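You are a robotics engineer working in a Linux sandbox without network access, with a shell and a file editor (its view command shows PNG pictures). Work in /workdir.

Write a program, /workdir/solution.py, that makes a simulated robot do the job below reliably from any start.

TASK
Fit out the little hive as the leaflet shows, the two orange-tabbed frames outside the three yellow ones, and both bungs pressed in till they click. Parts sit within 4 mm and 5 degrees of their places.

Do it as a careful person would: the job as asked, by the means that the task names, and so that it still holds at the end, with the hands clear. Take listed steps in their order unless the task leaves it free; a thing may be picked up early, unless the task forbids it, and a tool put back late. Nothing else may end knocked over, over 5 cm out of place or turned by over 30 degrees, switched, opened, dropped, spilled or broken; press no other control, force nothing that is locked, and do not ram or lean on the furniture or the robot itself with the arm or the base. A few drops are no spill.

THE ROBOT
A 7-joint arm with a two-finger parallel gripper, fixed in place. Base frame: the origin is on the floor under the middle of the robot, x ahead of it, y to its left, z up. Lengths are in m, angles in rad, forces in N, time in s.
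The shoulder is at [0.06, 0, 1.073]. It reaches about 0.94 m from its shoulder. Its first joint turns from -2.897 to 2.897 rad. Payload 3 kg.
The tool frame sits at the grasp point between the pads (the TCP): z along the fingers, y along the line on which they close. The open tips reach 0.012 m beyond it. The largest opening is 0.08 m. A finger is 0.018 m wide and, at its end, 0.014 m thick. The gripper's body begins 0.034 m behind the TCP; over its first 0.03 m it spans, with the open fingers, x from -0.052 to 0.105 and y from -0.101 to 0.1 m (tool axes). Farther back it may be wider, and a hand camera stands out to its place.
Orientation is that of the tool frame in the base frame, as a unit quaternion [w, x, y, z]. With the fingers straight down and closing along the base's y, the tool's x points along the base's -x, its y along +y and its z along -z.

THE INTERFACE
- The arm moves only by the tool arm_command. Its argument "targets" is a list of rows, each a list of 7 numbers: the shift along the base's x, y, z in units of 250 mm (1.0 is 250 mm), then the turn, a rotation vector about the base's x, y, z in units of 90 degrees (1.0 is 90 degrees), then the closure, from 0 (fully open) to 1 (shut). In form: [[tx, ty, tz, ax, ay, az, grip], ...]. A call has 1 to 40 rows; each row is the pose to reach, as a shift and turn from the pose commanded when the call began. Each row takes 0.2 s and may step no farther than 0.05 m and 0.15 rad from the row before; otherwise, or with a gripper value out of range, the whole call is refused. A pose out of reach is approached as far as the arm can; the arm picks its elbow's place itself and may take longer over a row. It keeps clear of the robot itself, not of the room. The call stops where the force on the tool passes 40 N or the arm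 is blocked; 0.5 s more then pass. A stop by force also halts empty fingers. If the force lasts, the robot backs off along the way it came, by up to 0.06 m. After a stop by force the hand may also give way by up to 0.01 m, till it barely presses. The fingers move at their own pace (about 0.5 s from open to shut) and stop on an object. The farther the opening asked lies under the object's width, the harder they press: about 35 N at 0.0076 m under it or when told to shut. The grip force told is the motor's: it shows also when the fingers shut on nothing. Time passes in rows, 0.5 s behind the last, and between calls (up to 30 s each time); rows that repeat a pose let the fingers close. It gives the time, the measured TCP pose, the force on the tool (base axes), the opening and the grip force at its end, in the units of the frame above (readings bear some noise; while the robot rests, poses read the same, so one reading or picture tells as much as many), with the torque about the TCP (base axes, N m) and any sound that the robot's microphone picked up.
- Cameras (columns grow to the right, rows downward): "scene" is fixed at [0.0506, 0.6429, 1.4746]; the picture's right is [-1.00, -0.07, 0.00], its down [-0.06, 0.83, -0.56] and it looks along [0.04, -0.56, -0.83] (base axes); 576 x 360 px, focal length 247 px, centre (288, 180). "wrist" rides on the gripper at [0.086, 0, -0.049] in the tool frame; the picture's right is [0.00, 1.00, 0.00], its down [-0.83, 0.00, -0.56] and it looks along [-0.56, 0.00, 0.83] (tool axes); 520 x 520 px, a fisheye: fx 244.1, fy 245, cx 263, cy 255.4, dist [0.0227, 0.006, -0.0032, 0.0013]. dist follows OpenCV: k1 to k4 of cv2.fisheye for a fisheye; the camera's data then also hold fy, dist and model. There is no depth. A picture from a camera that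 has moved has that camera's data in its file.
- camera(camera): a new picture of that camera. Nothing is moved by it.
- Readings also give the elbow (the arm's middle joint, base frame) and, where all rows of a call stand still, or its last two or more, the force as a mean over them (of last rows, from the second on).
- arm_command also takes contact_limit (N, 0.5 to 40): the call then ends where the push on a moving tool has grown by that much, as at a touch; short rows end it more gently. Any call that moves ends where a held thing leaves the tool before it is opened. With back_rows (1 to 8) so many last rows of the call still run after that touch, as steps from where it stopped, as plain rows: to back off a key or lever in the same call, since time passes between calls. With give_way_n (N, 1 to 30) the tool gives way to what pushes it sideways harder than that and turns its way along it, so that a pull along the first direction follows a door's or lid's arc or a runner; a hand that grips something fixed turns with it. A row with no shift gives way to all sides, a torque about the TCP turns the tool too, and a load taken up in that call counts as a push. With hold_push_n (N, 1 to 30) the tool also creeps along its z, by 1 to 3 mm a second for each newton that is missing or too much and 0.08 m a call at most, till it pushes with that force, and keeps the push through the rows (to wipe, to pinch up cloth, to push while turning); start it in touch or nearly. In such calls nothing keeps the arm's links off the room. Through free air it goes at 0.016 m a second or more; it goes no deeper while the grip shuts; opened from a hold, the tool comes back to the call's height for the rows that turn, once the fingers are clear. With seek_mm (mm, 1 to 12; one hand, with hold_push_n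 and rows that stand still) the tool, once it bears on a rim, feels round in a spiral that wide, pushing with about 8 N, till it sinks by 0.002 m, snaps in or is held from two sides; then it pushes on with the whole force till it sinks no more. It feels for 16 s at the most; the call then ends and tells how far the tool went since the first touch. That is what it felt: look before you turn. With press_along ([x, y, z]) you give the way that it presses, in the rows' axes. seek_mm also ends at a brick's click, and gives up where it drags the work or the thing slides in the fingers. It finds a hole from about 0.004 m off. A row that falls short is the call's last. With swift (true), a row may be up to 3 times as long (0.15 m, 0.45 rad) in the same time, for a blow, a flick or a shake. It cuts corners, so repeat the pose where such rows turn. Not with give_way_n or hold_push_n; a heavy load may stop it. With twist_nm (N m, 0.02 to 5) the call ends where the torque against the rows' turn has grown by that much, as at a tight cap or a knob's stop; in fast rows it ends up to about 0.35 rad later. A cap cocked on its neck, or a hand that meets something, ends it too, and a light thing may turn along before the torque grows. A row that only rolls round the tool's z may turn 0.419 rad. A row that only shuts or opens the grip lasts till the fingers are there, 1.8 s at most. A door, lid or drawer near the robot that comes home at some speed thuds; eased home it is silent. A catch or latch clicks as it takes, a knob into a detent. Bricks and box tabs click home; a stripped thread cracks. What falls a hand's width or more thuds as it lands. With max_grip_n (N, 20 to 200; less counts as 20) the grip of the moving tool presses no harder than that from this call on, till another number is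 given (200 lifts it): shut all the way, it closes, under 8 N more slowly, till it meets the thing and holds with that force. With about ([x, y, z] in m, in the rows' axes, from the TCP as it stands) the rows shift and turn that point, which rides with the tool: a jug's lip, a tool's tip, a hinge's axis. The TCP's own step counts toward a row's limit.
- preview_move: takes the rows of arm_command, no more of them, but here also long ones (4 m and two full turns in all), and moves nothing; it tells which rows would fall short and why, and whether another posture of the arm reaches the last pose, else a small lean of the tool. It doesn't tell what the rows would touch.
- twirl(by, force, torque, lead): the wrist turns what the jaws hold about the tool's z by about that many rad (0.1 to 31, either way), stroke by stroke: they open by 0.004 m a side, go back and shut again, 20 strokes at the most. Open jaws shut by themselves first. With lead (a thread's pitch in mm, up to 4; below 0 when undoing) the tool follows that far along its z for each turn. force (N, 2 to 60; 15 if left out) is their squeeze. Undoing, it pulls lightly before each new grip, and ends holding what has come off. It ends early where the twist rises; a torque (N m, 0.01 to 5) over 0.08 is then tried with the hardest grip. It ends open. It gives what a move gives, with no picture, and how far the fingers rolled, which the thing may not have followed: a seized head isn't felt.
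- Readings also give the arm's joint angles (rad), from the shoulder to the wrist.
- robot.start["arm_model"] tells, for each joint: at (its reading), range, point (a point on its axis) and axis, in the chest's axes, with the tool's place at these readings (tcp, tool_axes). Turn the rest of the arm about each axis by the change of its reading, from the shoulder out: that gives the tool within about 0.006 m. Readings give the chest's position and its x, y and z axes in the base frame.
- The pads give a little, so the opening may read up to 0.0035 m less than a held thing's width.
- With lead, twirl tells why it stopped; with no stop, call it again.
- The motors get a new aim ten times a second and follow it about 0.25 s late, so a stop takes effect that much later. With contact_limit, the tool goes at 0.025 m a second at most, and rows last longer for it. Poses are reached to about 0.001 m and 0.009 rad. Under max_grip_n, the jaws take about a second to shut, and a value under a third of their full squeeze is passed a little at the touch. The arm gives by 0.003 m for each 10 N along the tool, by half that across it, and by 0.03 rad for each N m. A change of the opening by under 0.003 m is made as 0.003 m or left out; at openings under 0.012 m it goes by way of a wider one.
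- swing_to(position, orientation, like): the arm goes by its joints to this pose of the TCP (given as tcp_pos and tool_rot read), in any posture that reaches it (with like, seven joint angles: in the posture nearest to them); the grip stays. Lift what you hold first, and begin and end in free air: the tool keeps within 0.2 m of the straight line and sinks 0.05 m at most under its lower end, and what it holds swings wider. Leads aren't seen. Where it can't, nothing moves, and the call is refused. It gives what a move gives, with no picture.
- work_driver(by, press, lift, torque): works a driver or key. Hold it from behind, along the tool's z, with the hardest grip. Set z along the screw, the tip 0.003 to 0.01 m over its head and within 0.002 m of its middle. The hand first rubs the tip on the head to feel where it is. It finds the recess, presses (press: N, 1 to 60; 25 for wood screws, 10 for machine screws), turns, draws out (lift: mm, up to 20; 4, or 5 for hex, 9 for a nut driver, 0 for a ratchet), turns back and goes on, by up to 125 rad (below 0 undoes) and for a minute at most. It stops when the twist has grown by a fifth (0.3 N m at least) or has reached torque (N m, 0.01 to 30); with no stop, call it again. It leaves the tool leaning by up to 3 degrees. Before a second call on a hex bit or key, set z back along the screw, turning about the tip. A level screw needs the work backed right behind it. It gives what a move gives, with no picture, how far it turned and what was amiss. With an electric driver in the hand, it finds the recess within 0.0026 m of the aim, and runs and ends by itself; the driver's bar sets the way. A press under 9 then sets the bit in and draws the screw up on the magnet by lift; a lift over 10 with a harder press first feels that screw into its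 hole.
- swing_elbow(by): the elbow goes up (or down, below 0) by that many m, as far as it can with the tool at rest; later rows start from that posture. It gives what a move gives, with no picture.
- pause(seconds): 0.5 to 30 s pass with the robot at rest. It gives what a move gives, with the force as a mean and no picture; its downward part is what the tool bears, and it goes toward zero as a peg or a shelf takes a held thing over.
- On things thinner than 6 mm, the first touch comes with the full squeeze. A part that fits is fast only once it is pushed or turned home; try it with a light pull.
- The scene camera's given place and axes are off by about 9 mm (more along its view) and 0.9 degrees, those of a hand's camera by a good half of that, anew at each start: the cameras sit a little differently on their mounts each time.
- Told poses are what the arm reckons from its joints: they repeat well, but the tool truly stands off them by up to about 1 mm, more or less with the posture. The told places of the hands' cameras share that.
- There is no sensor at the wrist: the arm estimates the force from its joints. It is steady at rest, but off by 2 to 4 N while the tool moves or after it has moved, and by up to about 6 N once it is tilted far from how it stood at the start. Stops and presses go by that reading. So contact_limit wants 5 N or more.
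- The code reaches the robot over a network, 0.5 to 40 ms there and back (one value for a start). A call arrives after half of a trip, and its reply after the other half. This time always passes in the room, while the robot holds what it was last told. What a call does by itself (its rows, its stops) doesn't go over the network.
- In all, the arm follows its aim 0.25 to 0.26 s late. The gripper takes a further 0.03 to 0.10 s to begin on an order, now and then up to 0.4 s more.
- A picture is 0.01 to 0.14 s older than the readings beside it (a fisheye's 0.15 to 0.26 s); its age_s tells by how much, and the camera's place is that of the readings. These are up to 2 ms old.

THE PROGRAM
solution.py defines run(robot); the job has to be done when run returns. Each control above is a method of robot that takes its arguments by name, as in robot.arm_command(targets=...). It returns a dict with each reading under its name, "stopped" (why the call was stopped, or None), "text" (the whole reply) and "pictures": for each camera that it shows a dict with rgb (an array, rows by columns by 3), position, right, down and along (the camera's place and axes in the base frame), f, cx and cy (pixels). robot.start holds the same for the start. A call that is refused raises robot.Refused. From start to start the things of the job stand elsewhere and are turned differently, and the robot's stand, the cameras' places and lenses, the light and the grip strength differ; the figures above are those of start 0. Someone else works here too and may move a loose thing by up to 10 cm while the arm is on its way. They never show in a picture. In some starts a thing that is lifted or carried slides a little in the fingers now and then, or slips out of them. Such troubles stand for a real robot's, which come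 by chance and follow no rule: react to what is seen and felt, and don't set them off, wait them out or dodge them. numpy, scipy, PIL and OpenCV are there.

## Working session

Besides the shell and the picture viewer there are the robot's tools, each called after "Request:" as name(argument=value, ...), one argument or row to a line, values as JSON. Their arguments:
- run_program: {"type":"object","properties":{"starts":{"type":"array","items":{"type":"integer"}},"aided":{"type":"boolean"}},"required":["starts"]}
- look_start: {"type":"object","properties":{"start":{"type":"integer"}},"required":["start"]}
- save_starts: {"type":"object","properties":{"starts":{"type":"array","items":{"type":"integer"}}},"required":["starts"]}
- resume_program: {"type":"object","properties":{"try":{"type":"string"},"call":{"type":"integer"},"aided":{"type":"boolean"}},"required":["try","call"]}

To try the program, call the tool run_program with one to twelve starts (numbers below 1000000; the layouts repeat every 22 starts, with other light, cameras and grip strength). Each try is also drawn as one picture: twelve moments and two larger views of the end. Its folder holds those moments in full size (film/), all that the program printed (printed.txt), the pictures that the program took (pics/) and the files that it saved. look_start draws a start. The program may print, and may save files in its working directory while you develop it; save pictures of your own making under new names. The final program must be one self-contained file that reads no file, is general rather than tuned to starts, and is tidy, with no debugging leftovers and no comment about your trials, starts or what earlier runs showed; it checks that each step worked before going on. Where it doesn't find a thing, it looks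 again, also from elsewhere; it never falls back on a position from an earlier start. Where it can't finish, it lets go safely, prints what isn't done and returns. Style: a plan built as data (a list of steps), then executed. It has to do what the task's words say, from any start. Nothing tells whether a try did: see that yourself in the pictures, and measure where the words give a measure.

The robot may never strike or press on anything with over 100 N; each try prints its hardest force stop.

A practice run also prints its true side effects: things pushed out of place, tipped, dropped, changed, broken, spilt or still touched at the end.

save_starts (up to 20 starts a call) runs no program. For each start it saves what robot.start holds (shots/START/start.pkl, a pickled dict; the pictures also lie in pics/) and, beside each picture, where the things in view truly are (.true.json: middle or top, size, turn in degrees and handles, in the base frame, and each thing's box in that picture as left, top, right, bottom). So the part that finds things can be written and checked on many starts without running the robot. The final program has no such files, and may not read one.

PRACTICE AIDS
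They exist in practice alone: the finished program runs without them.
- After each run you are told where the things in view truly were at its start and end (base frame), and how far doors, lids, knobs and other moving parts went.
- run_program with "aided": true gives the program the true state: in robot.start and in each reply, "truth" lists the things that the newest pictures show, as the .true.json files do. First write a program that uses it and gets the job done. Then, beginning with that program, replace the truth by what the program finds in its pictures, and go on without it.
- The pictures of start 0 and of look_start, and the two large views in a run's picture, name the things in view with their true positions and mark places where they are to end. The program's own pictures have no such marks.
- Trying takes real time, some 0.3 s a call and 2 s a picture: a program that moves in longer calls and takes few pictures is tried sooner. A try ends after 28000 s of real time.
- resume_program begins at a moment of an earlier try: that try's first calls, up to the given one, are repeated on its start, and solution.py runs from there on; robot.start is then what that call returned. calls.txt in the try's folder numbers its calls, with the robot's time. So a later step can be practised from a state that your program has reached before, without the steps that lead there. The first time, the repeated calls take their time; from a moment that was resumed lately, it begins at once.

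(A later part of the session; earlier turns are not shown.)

View /workdir/runs/045_start125/film.png

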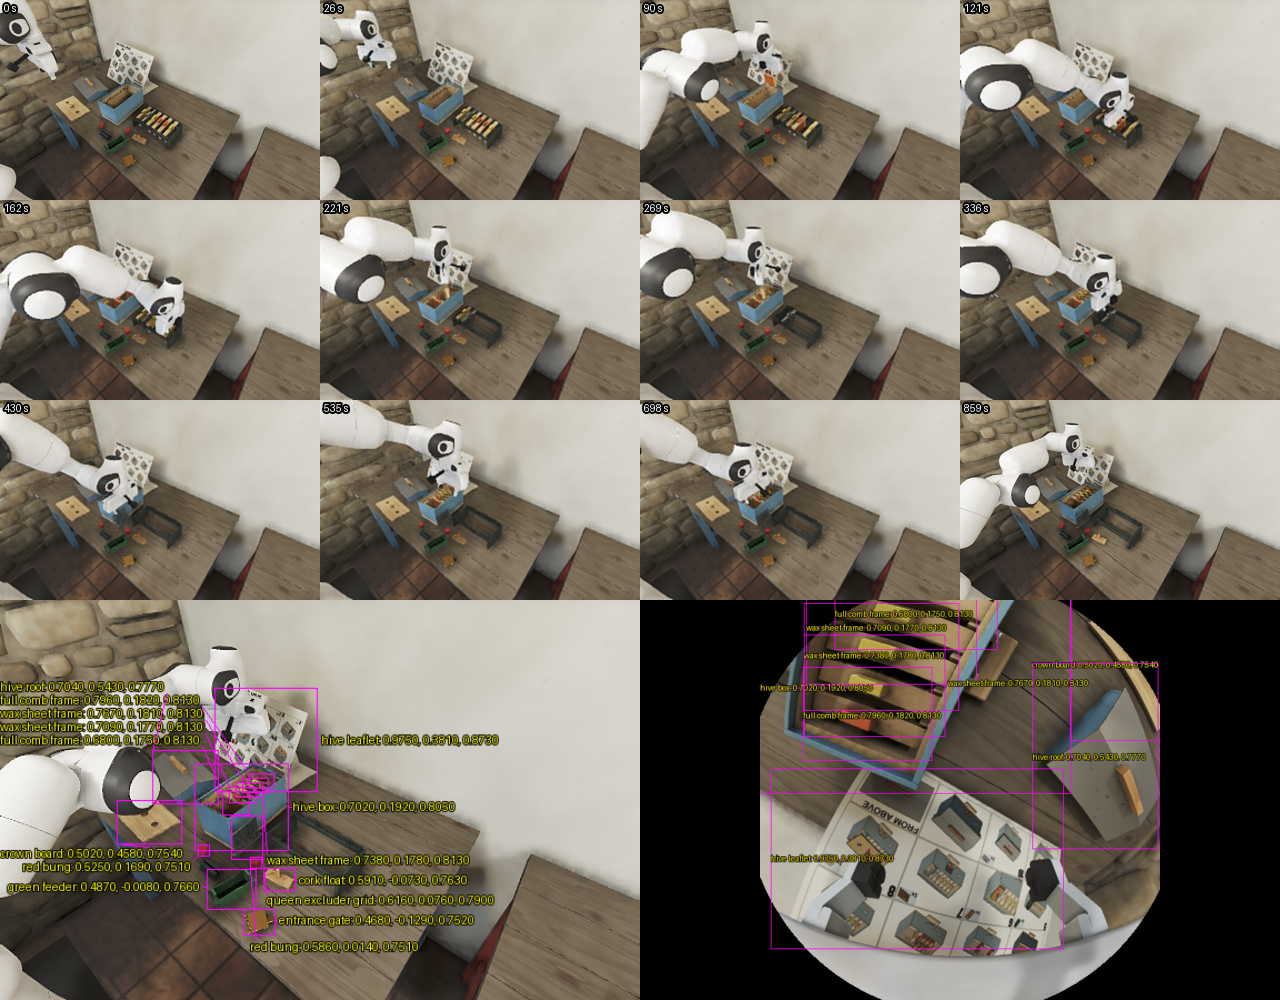

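```bash
cd /workdir; tail -60 runs/045_start125/log.txt; ls runs/045_start125/pics | tail -50; cat src/f_bench.py
```

```text
  way yellow frame True False 0.0 0.0 30.0 46.0 [737.27, 179.69, 764.86] 0.0 True
   confirm yellow frame 0.68 0.62 [0.3, -0.1, 0.0, 0.0, 0.0, -0.3]
   grip 29.3 33.5 [0.3, -0.0, -0.3, 0.2, -0.0, 0.3]
   in hand [0.72, 0.72] [-0.9, -0.2, 6.3, 0.2, -0.0, 0.0]
   confirm hive 0.81 0.79 [0.0, -0.2, 0.0, 0.0, 0.0, 0.0]
   left [0.0, 0.0, 0.0] 0.65 [-0.9, -1.4, 5.2] [0.25, 0.14, -0.07]
   confirm hive 0.77 0.77 [0.1, 0.4, 0.0, 0.0, 0.0, -0.0]
   sits yellow frame 0.82 [-0.9, 0.1, -1.4, 0.0, 1.5, 0.3]
== yellow frame in slot 4 242.8
  way yellow frame True False 0.0 0.0 30.0 46.0 [708.22, 177.71, 764.86] 0.0 True
   confirm yellow frame 0.71 0.84 [0.0, -0.3, 0.0, 0.0, 0.0, -0.1]
   grip 29.3 33.1 [-0.6, 0.0, -0.2, -0.2, -0.0, 0.3]
   in hand [0.47, 0.42] [-2.7, -0.2, 1.2, 0.2, 2.3, -0.0]
   confirm hive 0.76 0.75 [0.1, -0.3, 0.0, 0.0, 0.0, -0.0]
   stop: stopped in row 40: the force on the tool changed by as much as was asked; the commanded pose now lies on the row's line, as far along as the tool got [] [-0.6, 1.4, 3.4] [-0.25, -0.02, -0.08]
   left [0.0, 0.0, 0.0] 9.92 [-0.6, 1.4, 3.4] [-0.25, -0.02, -0.08]
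   in hand [0.46, 0.46] [-2.6, 1.0, 2.2, 1.3, 3.5, 0.6]
   confirm hive 0.74 0.76 [0.0, 0.2, 0.0, 0.0, 0.0, -0.0]
   stop: stopped in row 4: the force on the tool changed by as much as was asked; the commanded pose now lies on the row's line, as far along as the tool got [] [-1.6, -0.3, 3.0] [0.06, 0.08, -0.12]
   left [0.84, 0.32, 0.0] 8.46 [-1.6, -0.3, 3.0] [0.06, 0.08, -0.12]
   in hand [0.44, 0.72] [4.8, -0.5, 6.8, -0.1, -5.7, -0.4]
   confirm hive 0.73 0.77 [0.1, 0.1, 0.0, 0.0, 0.0, -0.0]
   left [0.0, 0.0, 0.0] 0.55 [-0.9, -0.1, 6.7] [0.24, 0.14, -0.05]
   confirm hive 0.71 0.78 [-0.2, -0.1, 0.0, 0.0, 0.0, 0.0]
   sits yellow frame 0.82 [-1.3, 0.0, -1.3, 0.0, 1.7, 0.6]
== grid beside the frames 324.5
  way grid True False 0.0 0.0 30.0 46.0 [654.82, 174.5, 758.86] 0.0 True
   confirm grid 0.67 0.83 [-0.3, 0.6, 0.0, 0.0, 0.0, -0.1]
   grip 29.6 32.9 [-0.2, 0.2, -0.6, 0.2, -0.1, 0.2]
   stop: stopped in row 27: the held thing left the tool; the commanded pose is now the measured one [] [0.8, 0.6, 1.2] [-0.14, 0.12, 0.02]
  TROUBLE stopped in row 27: the held thing left the tool; the commanded pose is now the measured one
   search grid [278.37, 278.0, 277.69, 276.36, 276.26, 204.6, 112.24, 108.16] [[612.0, 89.0, 787.0]]
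   seen grid 0.56 0.34 [612.02, 89.01, 788.18] 168.45
   search grid [75.72, 74.75, 74.59, 73.64, 55.98, 49.35, 22.22, 20.07] [[612.0, 89.0, 790.0]]
   seen grid 0.53 0.32 [612.05, 89.28, 789.08] 167.42
   confirm hive 0.59 0.86 [-0.1, -0.6, 0.0, 0.0, 0.0, -0.0]
   confirm bung 0.69 0.95 [0.3, 0.7, 0.0, 0.0, 0.0, 0.0]
  way grid False True 0.0 0.0 0.0 16.0 [598.82, 78.5, 837.88] 167.42 False
   confirm grid 0.63 0.59 [0.1, -0.5, 0.0, -0.1, 0.0, 0.3]
   stop: stopped in row 10: the force on the tool changed by as much as was asked; the commanded pose now lies on the row's line, as far along as the tool got [] [-1.6, 0.7, 3.4] [-0.09, 0.09, -0.04]
   coax touch [-0.1, 0.2, 0.5, 0.1, -0.0, -0.2] [-1.6, 0.7, 3.4]
   coaxed [-0.8, 0.9, 4.2, 0.1, -0.1, 0.1] [-1.2, 0.2, 5.2]
   confirm grid 0.31 0.03 [0.8, -0.2, 0.2, -0.0, 0.0, 0.2]
   search grid [202.72, 202.27, 202.08, 201.77, 112.91, 111.67, 83.69, 83.01] [[616.0, 78.0, 789.0]]
   seen grid 0.54 0.19 [615.86, 77.85, 789.15] 179.78
   search grid [232.75, 231.41, 230.79, 172.78, 52.01, 48.68, 47.5, 47.48] [[616.0, 78.0, 789.0]]
   seen grid 0.53 0.17 [615.86, 77.91, 789.08] 179.78
   search grid [70.74, 69.52, 69.1, 62.73, 62.51, 59.94, 57.29, 53.51] [[893.0, 338.0, 773.0]]
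   seen grid 0.42 0.19 [895.19, 337.8, 771.66] 146.88
   search grid [182.91, 182.32, 180.27, 124.08, 80.25, 75.34, 73.82, 73.55] [[616.0, 78.0, 789.0]]
   seen grid 0.54 0.14 [615.72, 78.0, 789.02] 179.97
  TROUBLE the grid is not to be seen
   search grid [208.4, 206.31, 205.59, 205.48, 84.3, 79.09, 71.88, 61.13] [[616.0, 78.0, 789.0]]
   seen grid 0.52 0.19 [615.81, 77.98, 788.77] 179.5
   search grid [215.86, 213.89, 213.82, 213.63, 101.72, 85.04, 73.42, 54.96] [[616.0, 78.0, 788.0]]
   seen grid 0.52 0.18 [615.68, 78.12, 788.37] 179.46
   search grid [91.31, 74.7, 69.92, 61.4, 59.95, 57.4, 57.18, 57.01] [[894.0, 338.0, 773.0]]
   seen grid 0.42 0.19 [895.39, 337.91, 772.19] 146.27
   search grid [119.69, 119.59, 79.8, 79.13, 74.88, 71.38, 65.47, 65.28] [[894.0, 335.0, 786.0]]
   seen grid 0.53 0.22 [893.3, 334.9, 787.04] 150.75
334_wrist.json
334_wrist.png
337_wrist.json
337_wrist.png
341_wrist.json
341_wrist.png
343_wrist.json
343_wrist.png
345_wrist.json
345_wrist.png
347_wrist.json
347_wrist.png
351_wrist.json
351_wrist.png
354_wrist.json
354_wrist.png
357_wrist.json
357_wrist.png
361_wrist.json
361_wrist.png
364_wrist.json
364_wrist.png
366_wrist.json
366_wrist.png
369_wrist.json
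369_wrist.png
371_wrist.json
371_wrist.png
374_wrist.json
374_wrist.png
378_wrist.json
378_wrist.png
379_wrist.json
379_wrist.png
383_wrist.json
383_wrist.png
386_wrist.json
386_wrist.png
389_wrist.json
389_wrist.png
392_wrist.json
392_wrist.png
395_wrist.json
395_wrist.png
398_wrist.json
398_wrist.png
402_wrist.json
402_wrist.png
403_wrist.json
403_wrist.png
# ---------------------------------------------------------------- what is on the bench

KIT = {"hive": 1, "crown board": 1, "roof": 1, "orange frame": 2, "yellow frame": 3, "grid": 1,
       "feeder": 1, "float": 1, "bung": 2, "holder": 1, "gate": 1}
HANGING = ("orange frame", "yellow frame", "grid")
RACK_PITCH = 38
WORK_AREA = np.array([(0.3, -0.42), (0.98, 0.8)])
BENCH_HEIGHT = 0.74
BORDER = 0.1
SWING_SAG = 40 * MM
# Where the tool goes to overlook the bench: x, y, height over the bench, yaw and lean away from the camera.
OUTLOOKS = [(0.58, -0.2, 0.3, -20, 20), (0.62, 0.0, 0.3, 0, 15), (0.74, -0.08, 0.3, 150, 10),
            (0.7, 0.26, 0.32, 175, 10), (0.56, 0.42, 0.28, 100, 15), (0.55, 0.5, 0.28, 35, 10),
            (0.56, 0.28, 0.25, 10, -15), (0.6, 0.24, 0.28, -70, 35), (0.52, 0.12, 0.24, -70, 10)]
MORE_OUTLOOKS = [(0.5, -0.3, 0.22, -90, 20), (0.76, -0.24, 0.25, 90, 15), (0.76, 0.1, 0.27, 170, 20),
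                 (0.64, 0.42, 0.28, 150, 10), (0.48, 0.6, 0.24, 60, 20), (0.45, 0.3, 0.22, 30, 25)]


@dataclass(eq=False)
class Thing:
    name: str
    pose: np.ndarray
    fitted: bool = False

    @property
    def kind(self):
        return KINDS[self.name]

    @property
    def shape(self):
        return self.kind.shape

    @property
    def big(self):
        return self.shape.radius > 0.12

    @property
    def middle(self):
        return apply(self.pose, self.shape.middle)


class Bench:
    """The things on the bench, and the looking that keeps their poses true."""

    def __init__(self, arm):
        self.arm = arm
        self.things = []
        self.mount = np.zeros(6)
        self.table, self.table_rgb = BENCH_HEIGHT, None
        self.ground, self.home, self.view = None, None, None
        self.held, self.in_hand, self.load_shows = None, None, True

    def named(self, name):
        return [thing for thing in self.things if thing.name == name]

    @property
    def hive(self):
        return self.named("hive")[0]

    def others(self, *leave_out):
        return [(thing.shape, thing.pose) for thing in self.things if thing not in leave_out]

    def level(self, *leave_out):
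        """The height above which there is free air."""
        return max([apply(pose, shape.corners)[:, 2].max() for shape, pose in self.others(*leave_out)]
                   + [self.table + HIVE.high[2]]) + 20 * MM

    def room(self, parts, *leave_out):
        """The clearance of placed shapes to the things."""
        return clearance(parts, self.others(*leave_out))

    def over_table(self, parts):
        return min(apply(pose, shape.corners)[:, 2].min() for shape, pose in parts) - self.table

    def outside(self, points):
        """How far the points lie outside the part of the bench that is known to bear things; below zero inside."""
        return (points[:, :2] @ self.ground[:, :2].T + self.ground[:, 2]).max(1)

    def brink(self, points):
        """How far the points lie within the bench's border, from which a thing that drops may end on the floor."""
        return np.maximum(self.outside(points) + BORDER, 0)

    def overhang(self, shape, pose):
        return self.outside(apply(pose, shape.corners)).max()

    def whole(self, thing):
        """The thing and all that goes along with it."""
        return [thing] + [part for part in self.things if part.fitted and thing is self.hive]

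    def moved(self, thing, pose):
        change = pose @ inv(thing.pose)
        for part in self.whole(thing):
            part.pose = change @ part.pose

    def outline(self):
        """The corners of the hand and of what it holds, in the tool's frame."""
        parts = hand_parts(np.eye(4), 0.08) + ([(self.held.shape, self.in_hand)] if self.held else [])
        return np.vstack([apply(pose, shape.corners) for shape, pose in parts])

    def above(self, tool, spare=0.0):
        """The pose straight above this one from which the hand and its load can travel."""
        return raised(tool, max(0, self.level() + spare - apply(tool, self.outline())[:, 2].min()))

    def go_to(self, tool, exactly=True):
        """Travel above all things.  The empty hand swings, which keeps the arm's posture tidy."""
        arm = self.arm
        far = apart(arm.tool, tool)[0] > 0.12 or abs(arm.spin_to(tool)) > 1 or abs(arm.joints[2]) > 0.6
        for swing in (far and not self.held, True):
            if swing:
                if self.above(arm.tool, SWING_SAG)[2, 3] > arm.tool[2, 3] + 5 * MM:
                    arm.move(self.above(arm.tool, SWING_SAG), 0.045)
                arm.swing(self.above(tool, SWING_SAG))
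            if not arm.travel(tool, self.level(), self.outline(), 0.03 if self.held else 0.045):
                raise Trouble(arm.reply["stopped"])
            distance, angle = apart(arm.tool, tool)
            if not exactly or distance < 8 * MM and angle < 4 * DEG:
                return
            log("   SHORT", distance / MM, angle / DEG, arm.joints) #DEV
        raise Trouble("the arm does not get there")

    def look(self):
        picture = self.arm.robot.camera(camera="wrist")["pictures"]["wrist"]
        self.view = View(picture, self.arm.tool, self.arm.opening, self.mount)
        if self.held:
            self.view.load = [(self.held.shape, self.find_in_hand(self.view))]
        return self.view

    def find_in_hand(self, view):
        """The pose of the held thing, which may have slid or swung in the fingers."""
        guess = view.tool @ self.in_hand
        usual = np.array([1.5 * DEG, 4 * DEG, 2 * DEG, 2.5 * MM, 0.8 * MM, 2.5 * MM])
        fits = [fit(self.held.shape, guess, [view], view.tool, usual * wider) for wider in (1, (1, 4, 3, 3, 1, 3))]
        pose, share = fits[int(fits[1][1] > fits[0][1] + 0.05)]
        log("   in hand", [round(float(q), 2) for _, q in fits], off(view.tool, pose @ inv(self.in_hand))) #DEV
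        self.load_shows = share > 0.3
        if self.load_shows:
            change = inv(view.tool) @ pose @ inv(self.in_hand)
            if self.held.kind.long and abs(change[0, 3]) < 2.8 * MM:
                change[0, 3] = 0
            self.in_hand = change @ self.in_hand
        return view.tool @ self.in_hand

    def screens(self, thing):
        """The things that may hide this one."""
        return self.others(thing, self.held)

    def look_at(self, thing, upright=False, unlike=()):
        """Go to where the camera tells the thing's pose best, and look.

        upright: its height is wanted too.  unlike: views from whose places to keep away.
        """
        places = [self.above(shift(*thing.middle) @ turn(z=yaw) @ shift(x=back) @ DOWN)
                  for yaw in np.arange(12) * np.pi / 6 for back in (0.03, -0.04, -0.1)]

        def doubt(tool):
            seen = Edges(thing.shape, thing.pose, self.view.imagined(tool), self.screens(thing), 1)
            slopes = seen.jacobian(shift(*thing.middle))[:, 2:5 + upright] / (thing.shape.radius, 1, 1, 1)[:3 + upright]
            way = np.linalg.norm(tool[:3, 3] - self.arm.tool[:3, 3]) + 0.1 * abs(self.arm.spin_to(tool))
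            return np.sqrt(np.trace(inv(slopes.T @ slopes + np.eye(3 + upright)))) * (1 + way)

        places = [place for place, reached in zip(places, self.arm.reach.solve(places)[1]) if reached
                  and all(np.linalg.norm(view.imagined(place).eye - view.eye) > 60 * MM for view in unlike)]
        if places:
            self.go_to(min(places, key=doubt))
        return self.look()

    def look_around(self, thing):
        """Views of the thing from two opposite sides, so that the camera's errors cancel."""
        pairs = [[self.above(shift(*thing.middle) @ turn(z=heading(thing.pose) + yaw + side) @ shift(x=back) @ DOWN, 20 * MM)
                  for side in (0, np.pi)] for yaw in np.array([0, 20, -20, 45, -45, 90]) * DEG for back in (0, 0.04)]
        pair = next((pair for pair in pairs if self.arm.reach.solve(pair)[1].all()), None)
        if pair is None:
            first = self.look_at(thing)
            return [first, self.look_at(thing, unlike=[first])]
        return [self.look_from(tool) for tool in sorted(pair, key=lambda tool: abs(self.arm.spin_to(tool)))]

    def look_over(self, spot):
        """Views of the surroundings of a spot from four sides."""
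        reach = self.arm.reach
        spot = reach.shoulder + (spot - reach.shoulder) * np.clip(reach.radius(spot), 0.45, 0.72) / reach.radius(spot)
        places = [self.above(shift(*spot[:2], self.table + 0.22) @ turn(z=reach.azimuth(spot) + yaw) @ DOWN)
                  for yaw in np.array([-135, -45, 45, 135]) * DEG]
        places.sort(key=self.arm.spin_to, reverse=bool(self.arm.joints[6] < 0))
        return [self.look_from(tool) for tool in places]

    def look_from(self, tool):
        self.go_to(tool, exactly=False)
        return self.look()

    def confirm(self, thing, views, astray=4 * MM, slack=0.0):
        """Whether the thing is seen close to where it is thought to be.  Its pose is corrected if off by over the slack."""
        others = self.screens(thing)
        askew = 0 if thing.kind.round and abs(thing.pose[2, 2]) > 0.99 else min(6 * DEG, astray / thing.shape.radius)
        pose, edges = fit_standing(thing.shape, thing.pose, views, others, astray, askew)
        colour = self.colour(thing.kind, pose, views, others)
        log("   confirm", thing.name, edges, colour, off(thing.pose, pose)) #DEV
        seen = edges > 0.35 and edges * colour > 0.15 or thing.big and edges > 0.6
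        if seen and not thing.kind.same(pose, thing.pose, slack, slack / thing.shape.radius):
            self.moved(thing, pose)
        return seen

    def overlook(self, outlooks):
        return [self.look_from(self.above(shift(x, y, self.table + height) @ turn(z=yaw * DEG) @ turn(y=lean * DEG) @ DOWN))
                for x, y, height, yaw, lean in outlooks]

    def survey(self):
        """Calibrate the camera and find everything."""
        views = self.overlook(OUTLOOKS)
        self.take_stock(views)
        if self.missing():
            views += self.overlook(MORE_OUTLOOKS)
            self.find_standing(views)
        if not self.named("hive"):
            raise Trouble("the hive is not to be seen")
        self.home = self.hive.pose
        self.place_rack()
        self.stake_out()

    def stake_out(self):
        """The bench bears things between those that stand on it, and a little behind them, well within reach."""
        reach = self.arm.reach
        feet = np.vstack([apply(pose, shape.corners) for shape, pose in self.others()])
        outward = np.clip(0.8 - reach.radius(feet), 0, 60 * MM)[:, None] * unit((feet - reach.shoulder)[:, :2])
        self.ground = ConvexHull(np.vstack([feet[:, :2], feet[:, :2] + outward * (feet[:, :1] > self.hive.middle[0])])).equations

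    def place_rack(self):
        """The rack is told by what hangs in it."""
        hanging = np.array([thing.pose for thing in self.things if thing.name in HANGING])
        if len(hanging):
            yaw = np.angle(np.exp(2j * np.arctan2(hanging[:, 1, 1], hanging[:, 0, 1])).sum()) / 2
            places = apply(turn(z=-yaw), hanging[:, :3, 3])
            middle = np.median(places[:, 0]), (places[:, 1].min() + places[:, 1].max()) / 2, self.table
            self.things.append(Thing("rack", turn(z=yaw) @ shift(*middle)))

    def take_stock(self, views):
        self.mount = mount_from_features(views)
        for view in views:
            view.set_mount(self.mount)
        spots = np.array([(x, y, self.table) for x in np.arange(0.5, 0.85, 0.01) for y in np.arange(-0.15, 0.45, 0.01)])
        self.table_rgb = np.median(np.vstack([v.sample(v.pixels(spots[v.shows(spots)])[None])[0] for v in views]), 0)
        self.find_standing(views, ["hive"])
        if self.things:
            hive = self.hive
            hive.pose = fit(HIVE, hive.pose, views, hive.pose, (0, 0, DEG, 2 * MM, 2 * MM, 6 * MM))[0]
            self.table = hive.pose[2, 3]
            self.find_standing(views, ["crown board", "roof"])
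            self.mount, poses = mount_from_edges(views, self.mount, self.others())
            for thing, pose in zip(self.things, poses):
                thing.pose = pose
            self.table = hive.pose[2, 3]
        self.find_standing(views, [name for name in self.missing() if name != "gate"])
        gate = Thing("gate", np.eye(4))
        if self.search(gate, views, WORK_AREA) and self.is_seen(gate, views):
            self.things.append(gate)
        self.find_standing(views)

    def missing(self):
        return [name for name, count in KIT.items() if len(self.named(name)) < count]

    def find_standing(self, views, names=None):
        """Find the missing things that stand or hang as usual."""
        for name in names or self.missing():
            kind, wanted = KINDS[name], KIT[name] - len(self.named(name))
            screens = [(HIVE_BLOCK, hive.pose) for hive in self.named("hive")]
            beside = [frame.pose @ at(side * RACK_PITCH, 0, -6) for frame in self.things for side in (-1, 1)
                      if frame.name in HANGING and name == "grid"]
            guesses = beside or likely_poses(kind, kind.stowed or kind.rests[:1], views, self.table, self.table_rgb,
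                                             WORK_AREA, screens, 3 + 2 * wanted)
            found = sorted((self.judge(kind, pose, views) for pose in guesses), key=lambda pair: -pair[0])
            log(name, np.array([q for q, _ in found])) #DEV
            for quality, pose in found:
                if quality > 0.2 and len(self.named(name)) < KIT[name] and self.room([(kind.shape, pose)]) > -3 * MM \
                        and not any(kind.same(pose, twin.pose, 15 * MM, np.pi) for twin in self.named(name)):
                    self.things.append(Thing(name, self.facing(pose, views) if name == "hive" else pose))

    def judge(self, kind, pose, views):
        """Fit a standing thing of that kind near the pose.  Returns how well it is seen there, and the pose."""
        others = [other for other in self.others() if gap(other, (kind.shape, pose)) > -6 * MM]
        views = best_views(kind.shape, pose, views, others)
        pose, edges = fit_standing(kind.shape, pose, views, others, 6 * MM, 0 if kind.round else 6 * DEG)
        return edges * self.colour(kind, pose, views, others), pose

    def colour(self, kind, pose, views, others):
        """How well the kind's colours show.  Of a tilted thing, one of them may be hidden."""
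        shares = [colour_share(kind.shape, pose, views, self.table_rgb, others, [c]) for c in kind.colours]
        return min(shares) if pose[2, 2] > 0.99 else colour_share(kind.shape, pose, views, self.table_rgb, others)

    def facing(self, pose, views):
        """Of the hive's two ways round, the one whose landing board and label are there."""
        def evidence(way):
            front = colour_share(HIVE_FRONT, way, views, self.table_rgb, [(HIVE_BLOCK, way)])
            way, edges = fit_standing(HIVE, way, views, (), 2 * MM, DEG)
            return edges + 0.3 * front, way
        return max(map(evidence, (pose, pose @ turn(z=np.pi))), key=lambda pair: pair[0])[1]

    def slots(self, thing):
        """The poses in which the thing may hang in the hive or in the rack."""
        if thing.name not in HANGING:
            return []
        hung = shift(z=-thing.shape.high[2])
        return ([hive.pose @ at(x, 0, 120) @ hung for hive in self.named("hive") for x in SLOTS]
                + [rack.pose @ at(0, RACK_PITCH * k, 104) @ turn(z=np.pi / 2) @ hung
                   for rack in self.named("rack") for k in np.arange(-2.5, 3)])

    def search(self, thing, views, area, hints=()):
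        """Give the thing the pose that the views speak for most, however it lies.  False if there is none."""
        kind, others = thing.kind, self.others(*self.whole(thing), self.held)
        bounds = np.c_[area, (self.table - 8 * MM, self.table + 0.22)]
        hunt = Hunt(kind, views, others, self.table, self.table_rgb, bounds)
        screens = [(HIVE_BLOCK, hive.pose) for hive in self.named("hive") if hive is not thing]
        guesses = likely_poses(kind, kind.stowed + kind.rests, views, self.table, self.table_rgb, area, screens, 6)
        if thing.name == "hive":
            guesses = [self.facing(fit_standing(HIVE, pose, views, others)[0], views) for pose in guesses[:3]]
        else:
            guesses += [*hints, *self.slots(thing), *hunt.best(14)]
        marks, found = hunt.marks(600), []
        for size, count in ((1, len(guesses)), (1.6, 3), (0.6, 2)):
            for pose in guesses[:count]:
                self.moved(thing, pose)
                others = self.screens(thing)
                near = best_views(kind.shape, pose, views, others)
                pose, edges = fit_freely(kind, pose, near, others, size)
                shown = sum(len(visible_edges(kind.shape, pose, view, others)) for view in near)
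                found.append(((edges - 0.3) * shown * np.sqrt(max(hunt.score(pose[None], marks)[0], 0.001)), pose))
            found.sort(key=lambda pair: -pair[0])
            guesses = [pose for _, pose in found]
        log("   search", thing.name, np.array([q for q, _ in found[:8]]), [np.round(apply(p, kind.shape.middle) / MM).tolist() for _, p in found[:1]]) #DEV
        if found and found[0][0] > 0:
            self.moved(thing, guesses[0])
            return True
        return False

    def is_seen(self, thing, views):
        """Whether the views show the thing where a search has put it.  If it rests as usual, it is set level."""
        kind, others = thing.kind, self.screens(thing)
        views = best_views(kind.shape, thing.pose, views, others, 5)
        pose, edges = fit_freely(kind, thing.pose, views, others, 0.6)
        for rest in [raised(rest, self.table) for rest, _, _ in kind.landings] + self.slots(thing):
            level, lowest = (apply(one, kind.shape.corners)[:, 2].min() for one in (rest, pose))
            if abs(level - lowest) < 5 * MM and rest[2, :3] @ pose[2, :3] > np.cos(12 * DEG if kind.round else 7 * DEG):
                flush = grounded(kind.shape, turned_up(pose, rest[2, :3], kind.shape.middle), level)
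                flush, share = fit_standing(kind.shape, flush, views, others, 2 * MM, 2 * DEG * (not kind.round))
                if share > edges - 0.04:
                    pose, edges = flush, share
                break
        colour = colour_share(kind.shape, pose, views, self.table_rgb, others)
        log("   seen", thing.name, edges, colour, apply(pose, kind.shape.middle) / MM, np.arccos(pose[2, 2].clip(-1, 1)) / DEG) #DEV
        self.moved(thing, pose)
        fits_in = self.room([(kind.shape, pose)], *self.whole(thing), self.held) > -6 * MM
        return fits_in and (edges > 0.45 and colour > 0.3 or edges > 0.62 and colour > 0.1)

    def find_again(self, thing, hints=()):
        """Look for a thing that is not where it was: close by first, then all over the bench."""
        lost, views = thing.pose, self.look_over(thing.middle)
        close, nearby = (thing.middle[:2] + np.array([[-reach], [reach]]) for reach in (0.15, 0.22))
        for outlooks, area in (((), close), ((), nearby), (OUTLOOKS, WORK_AREA), (MORE_OUTLOOKS, WORK_AREA)):
            views += self.overlook(outlooks)
            if self.search(thing, views, area, hints):
                first = self.look_at(thing, upright=True)
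                views += [first, self.look_at(thing, upright=True, unlike=[first])]
                if self.is_seen(thing, views):
                    return
            self.moved(thing, lost)
        raise Trouble(f"the {thing.name} is not to be seen")
```

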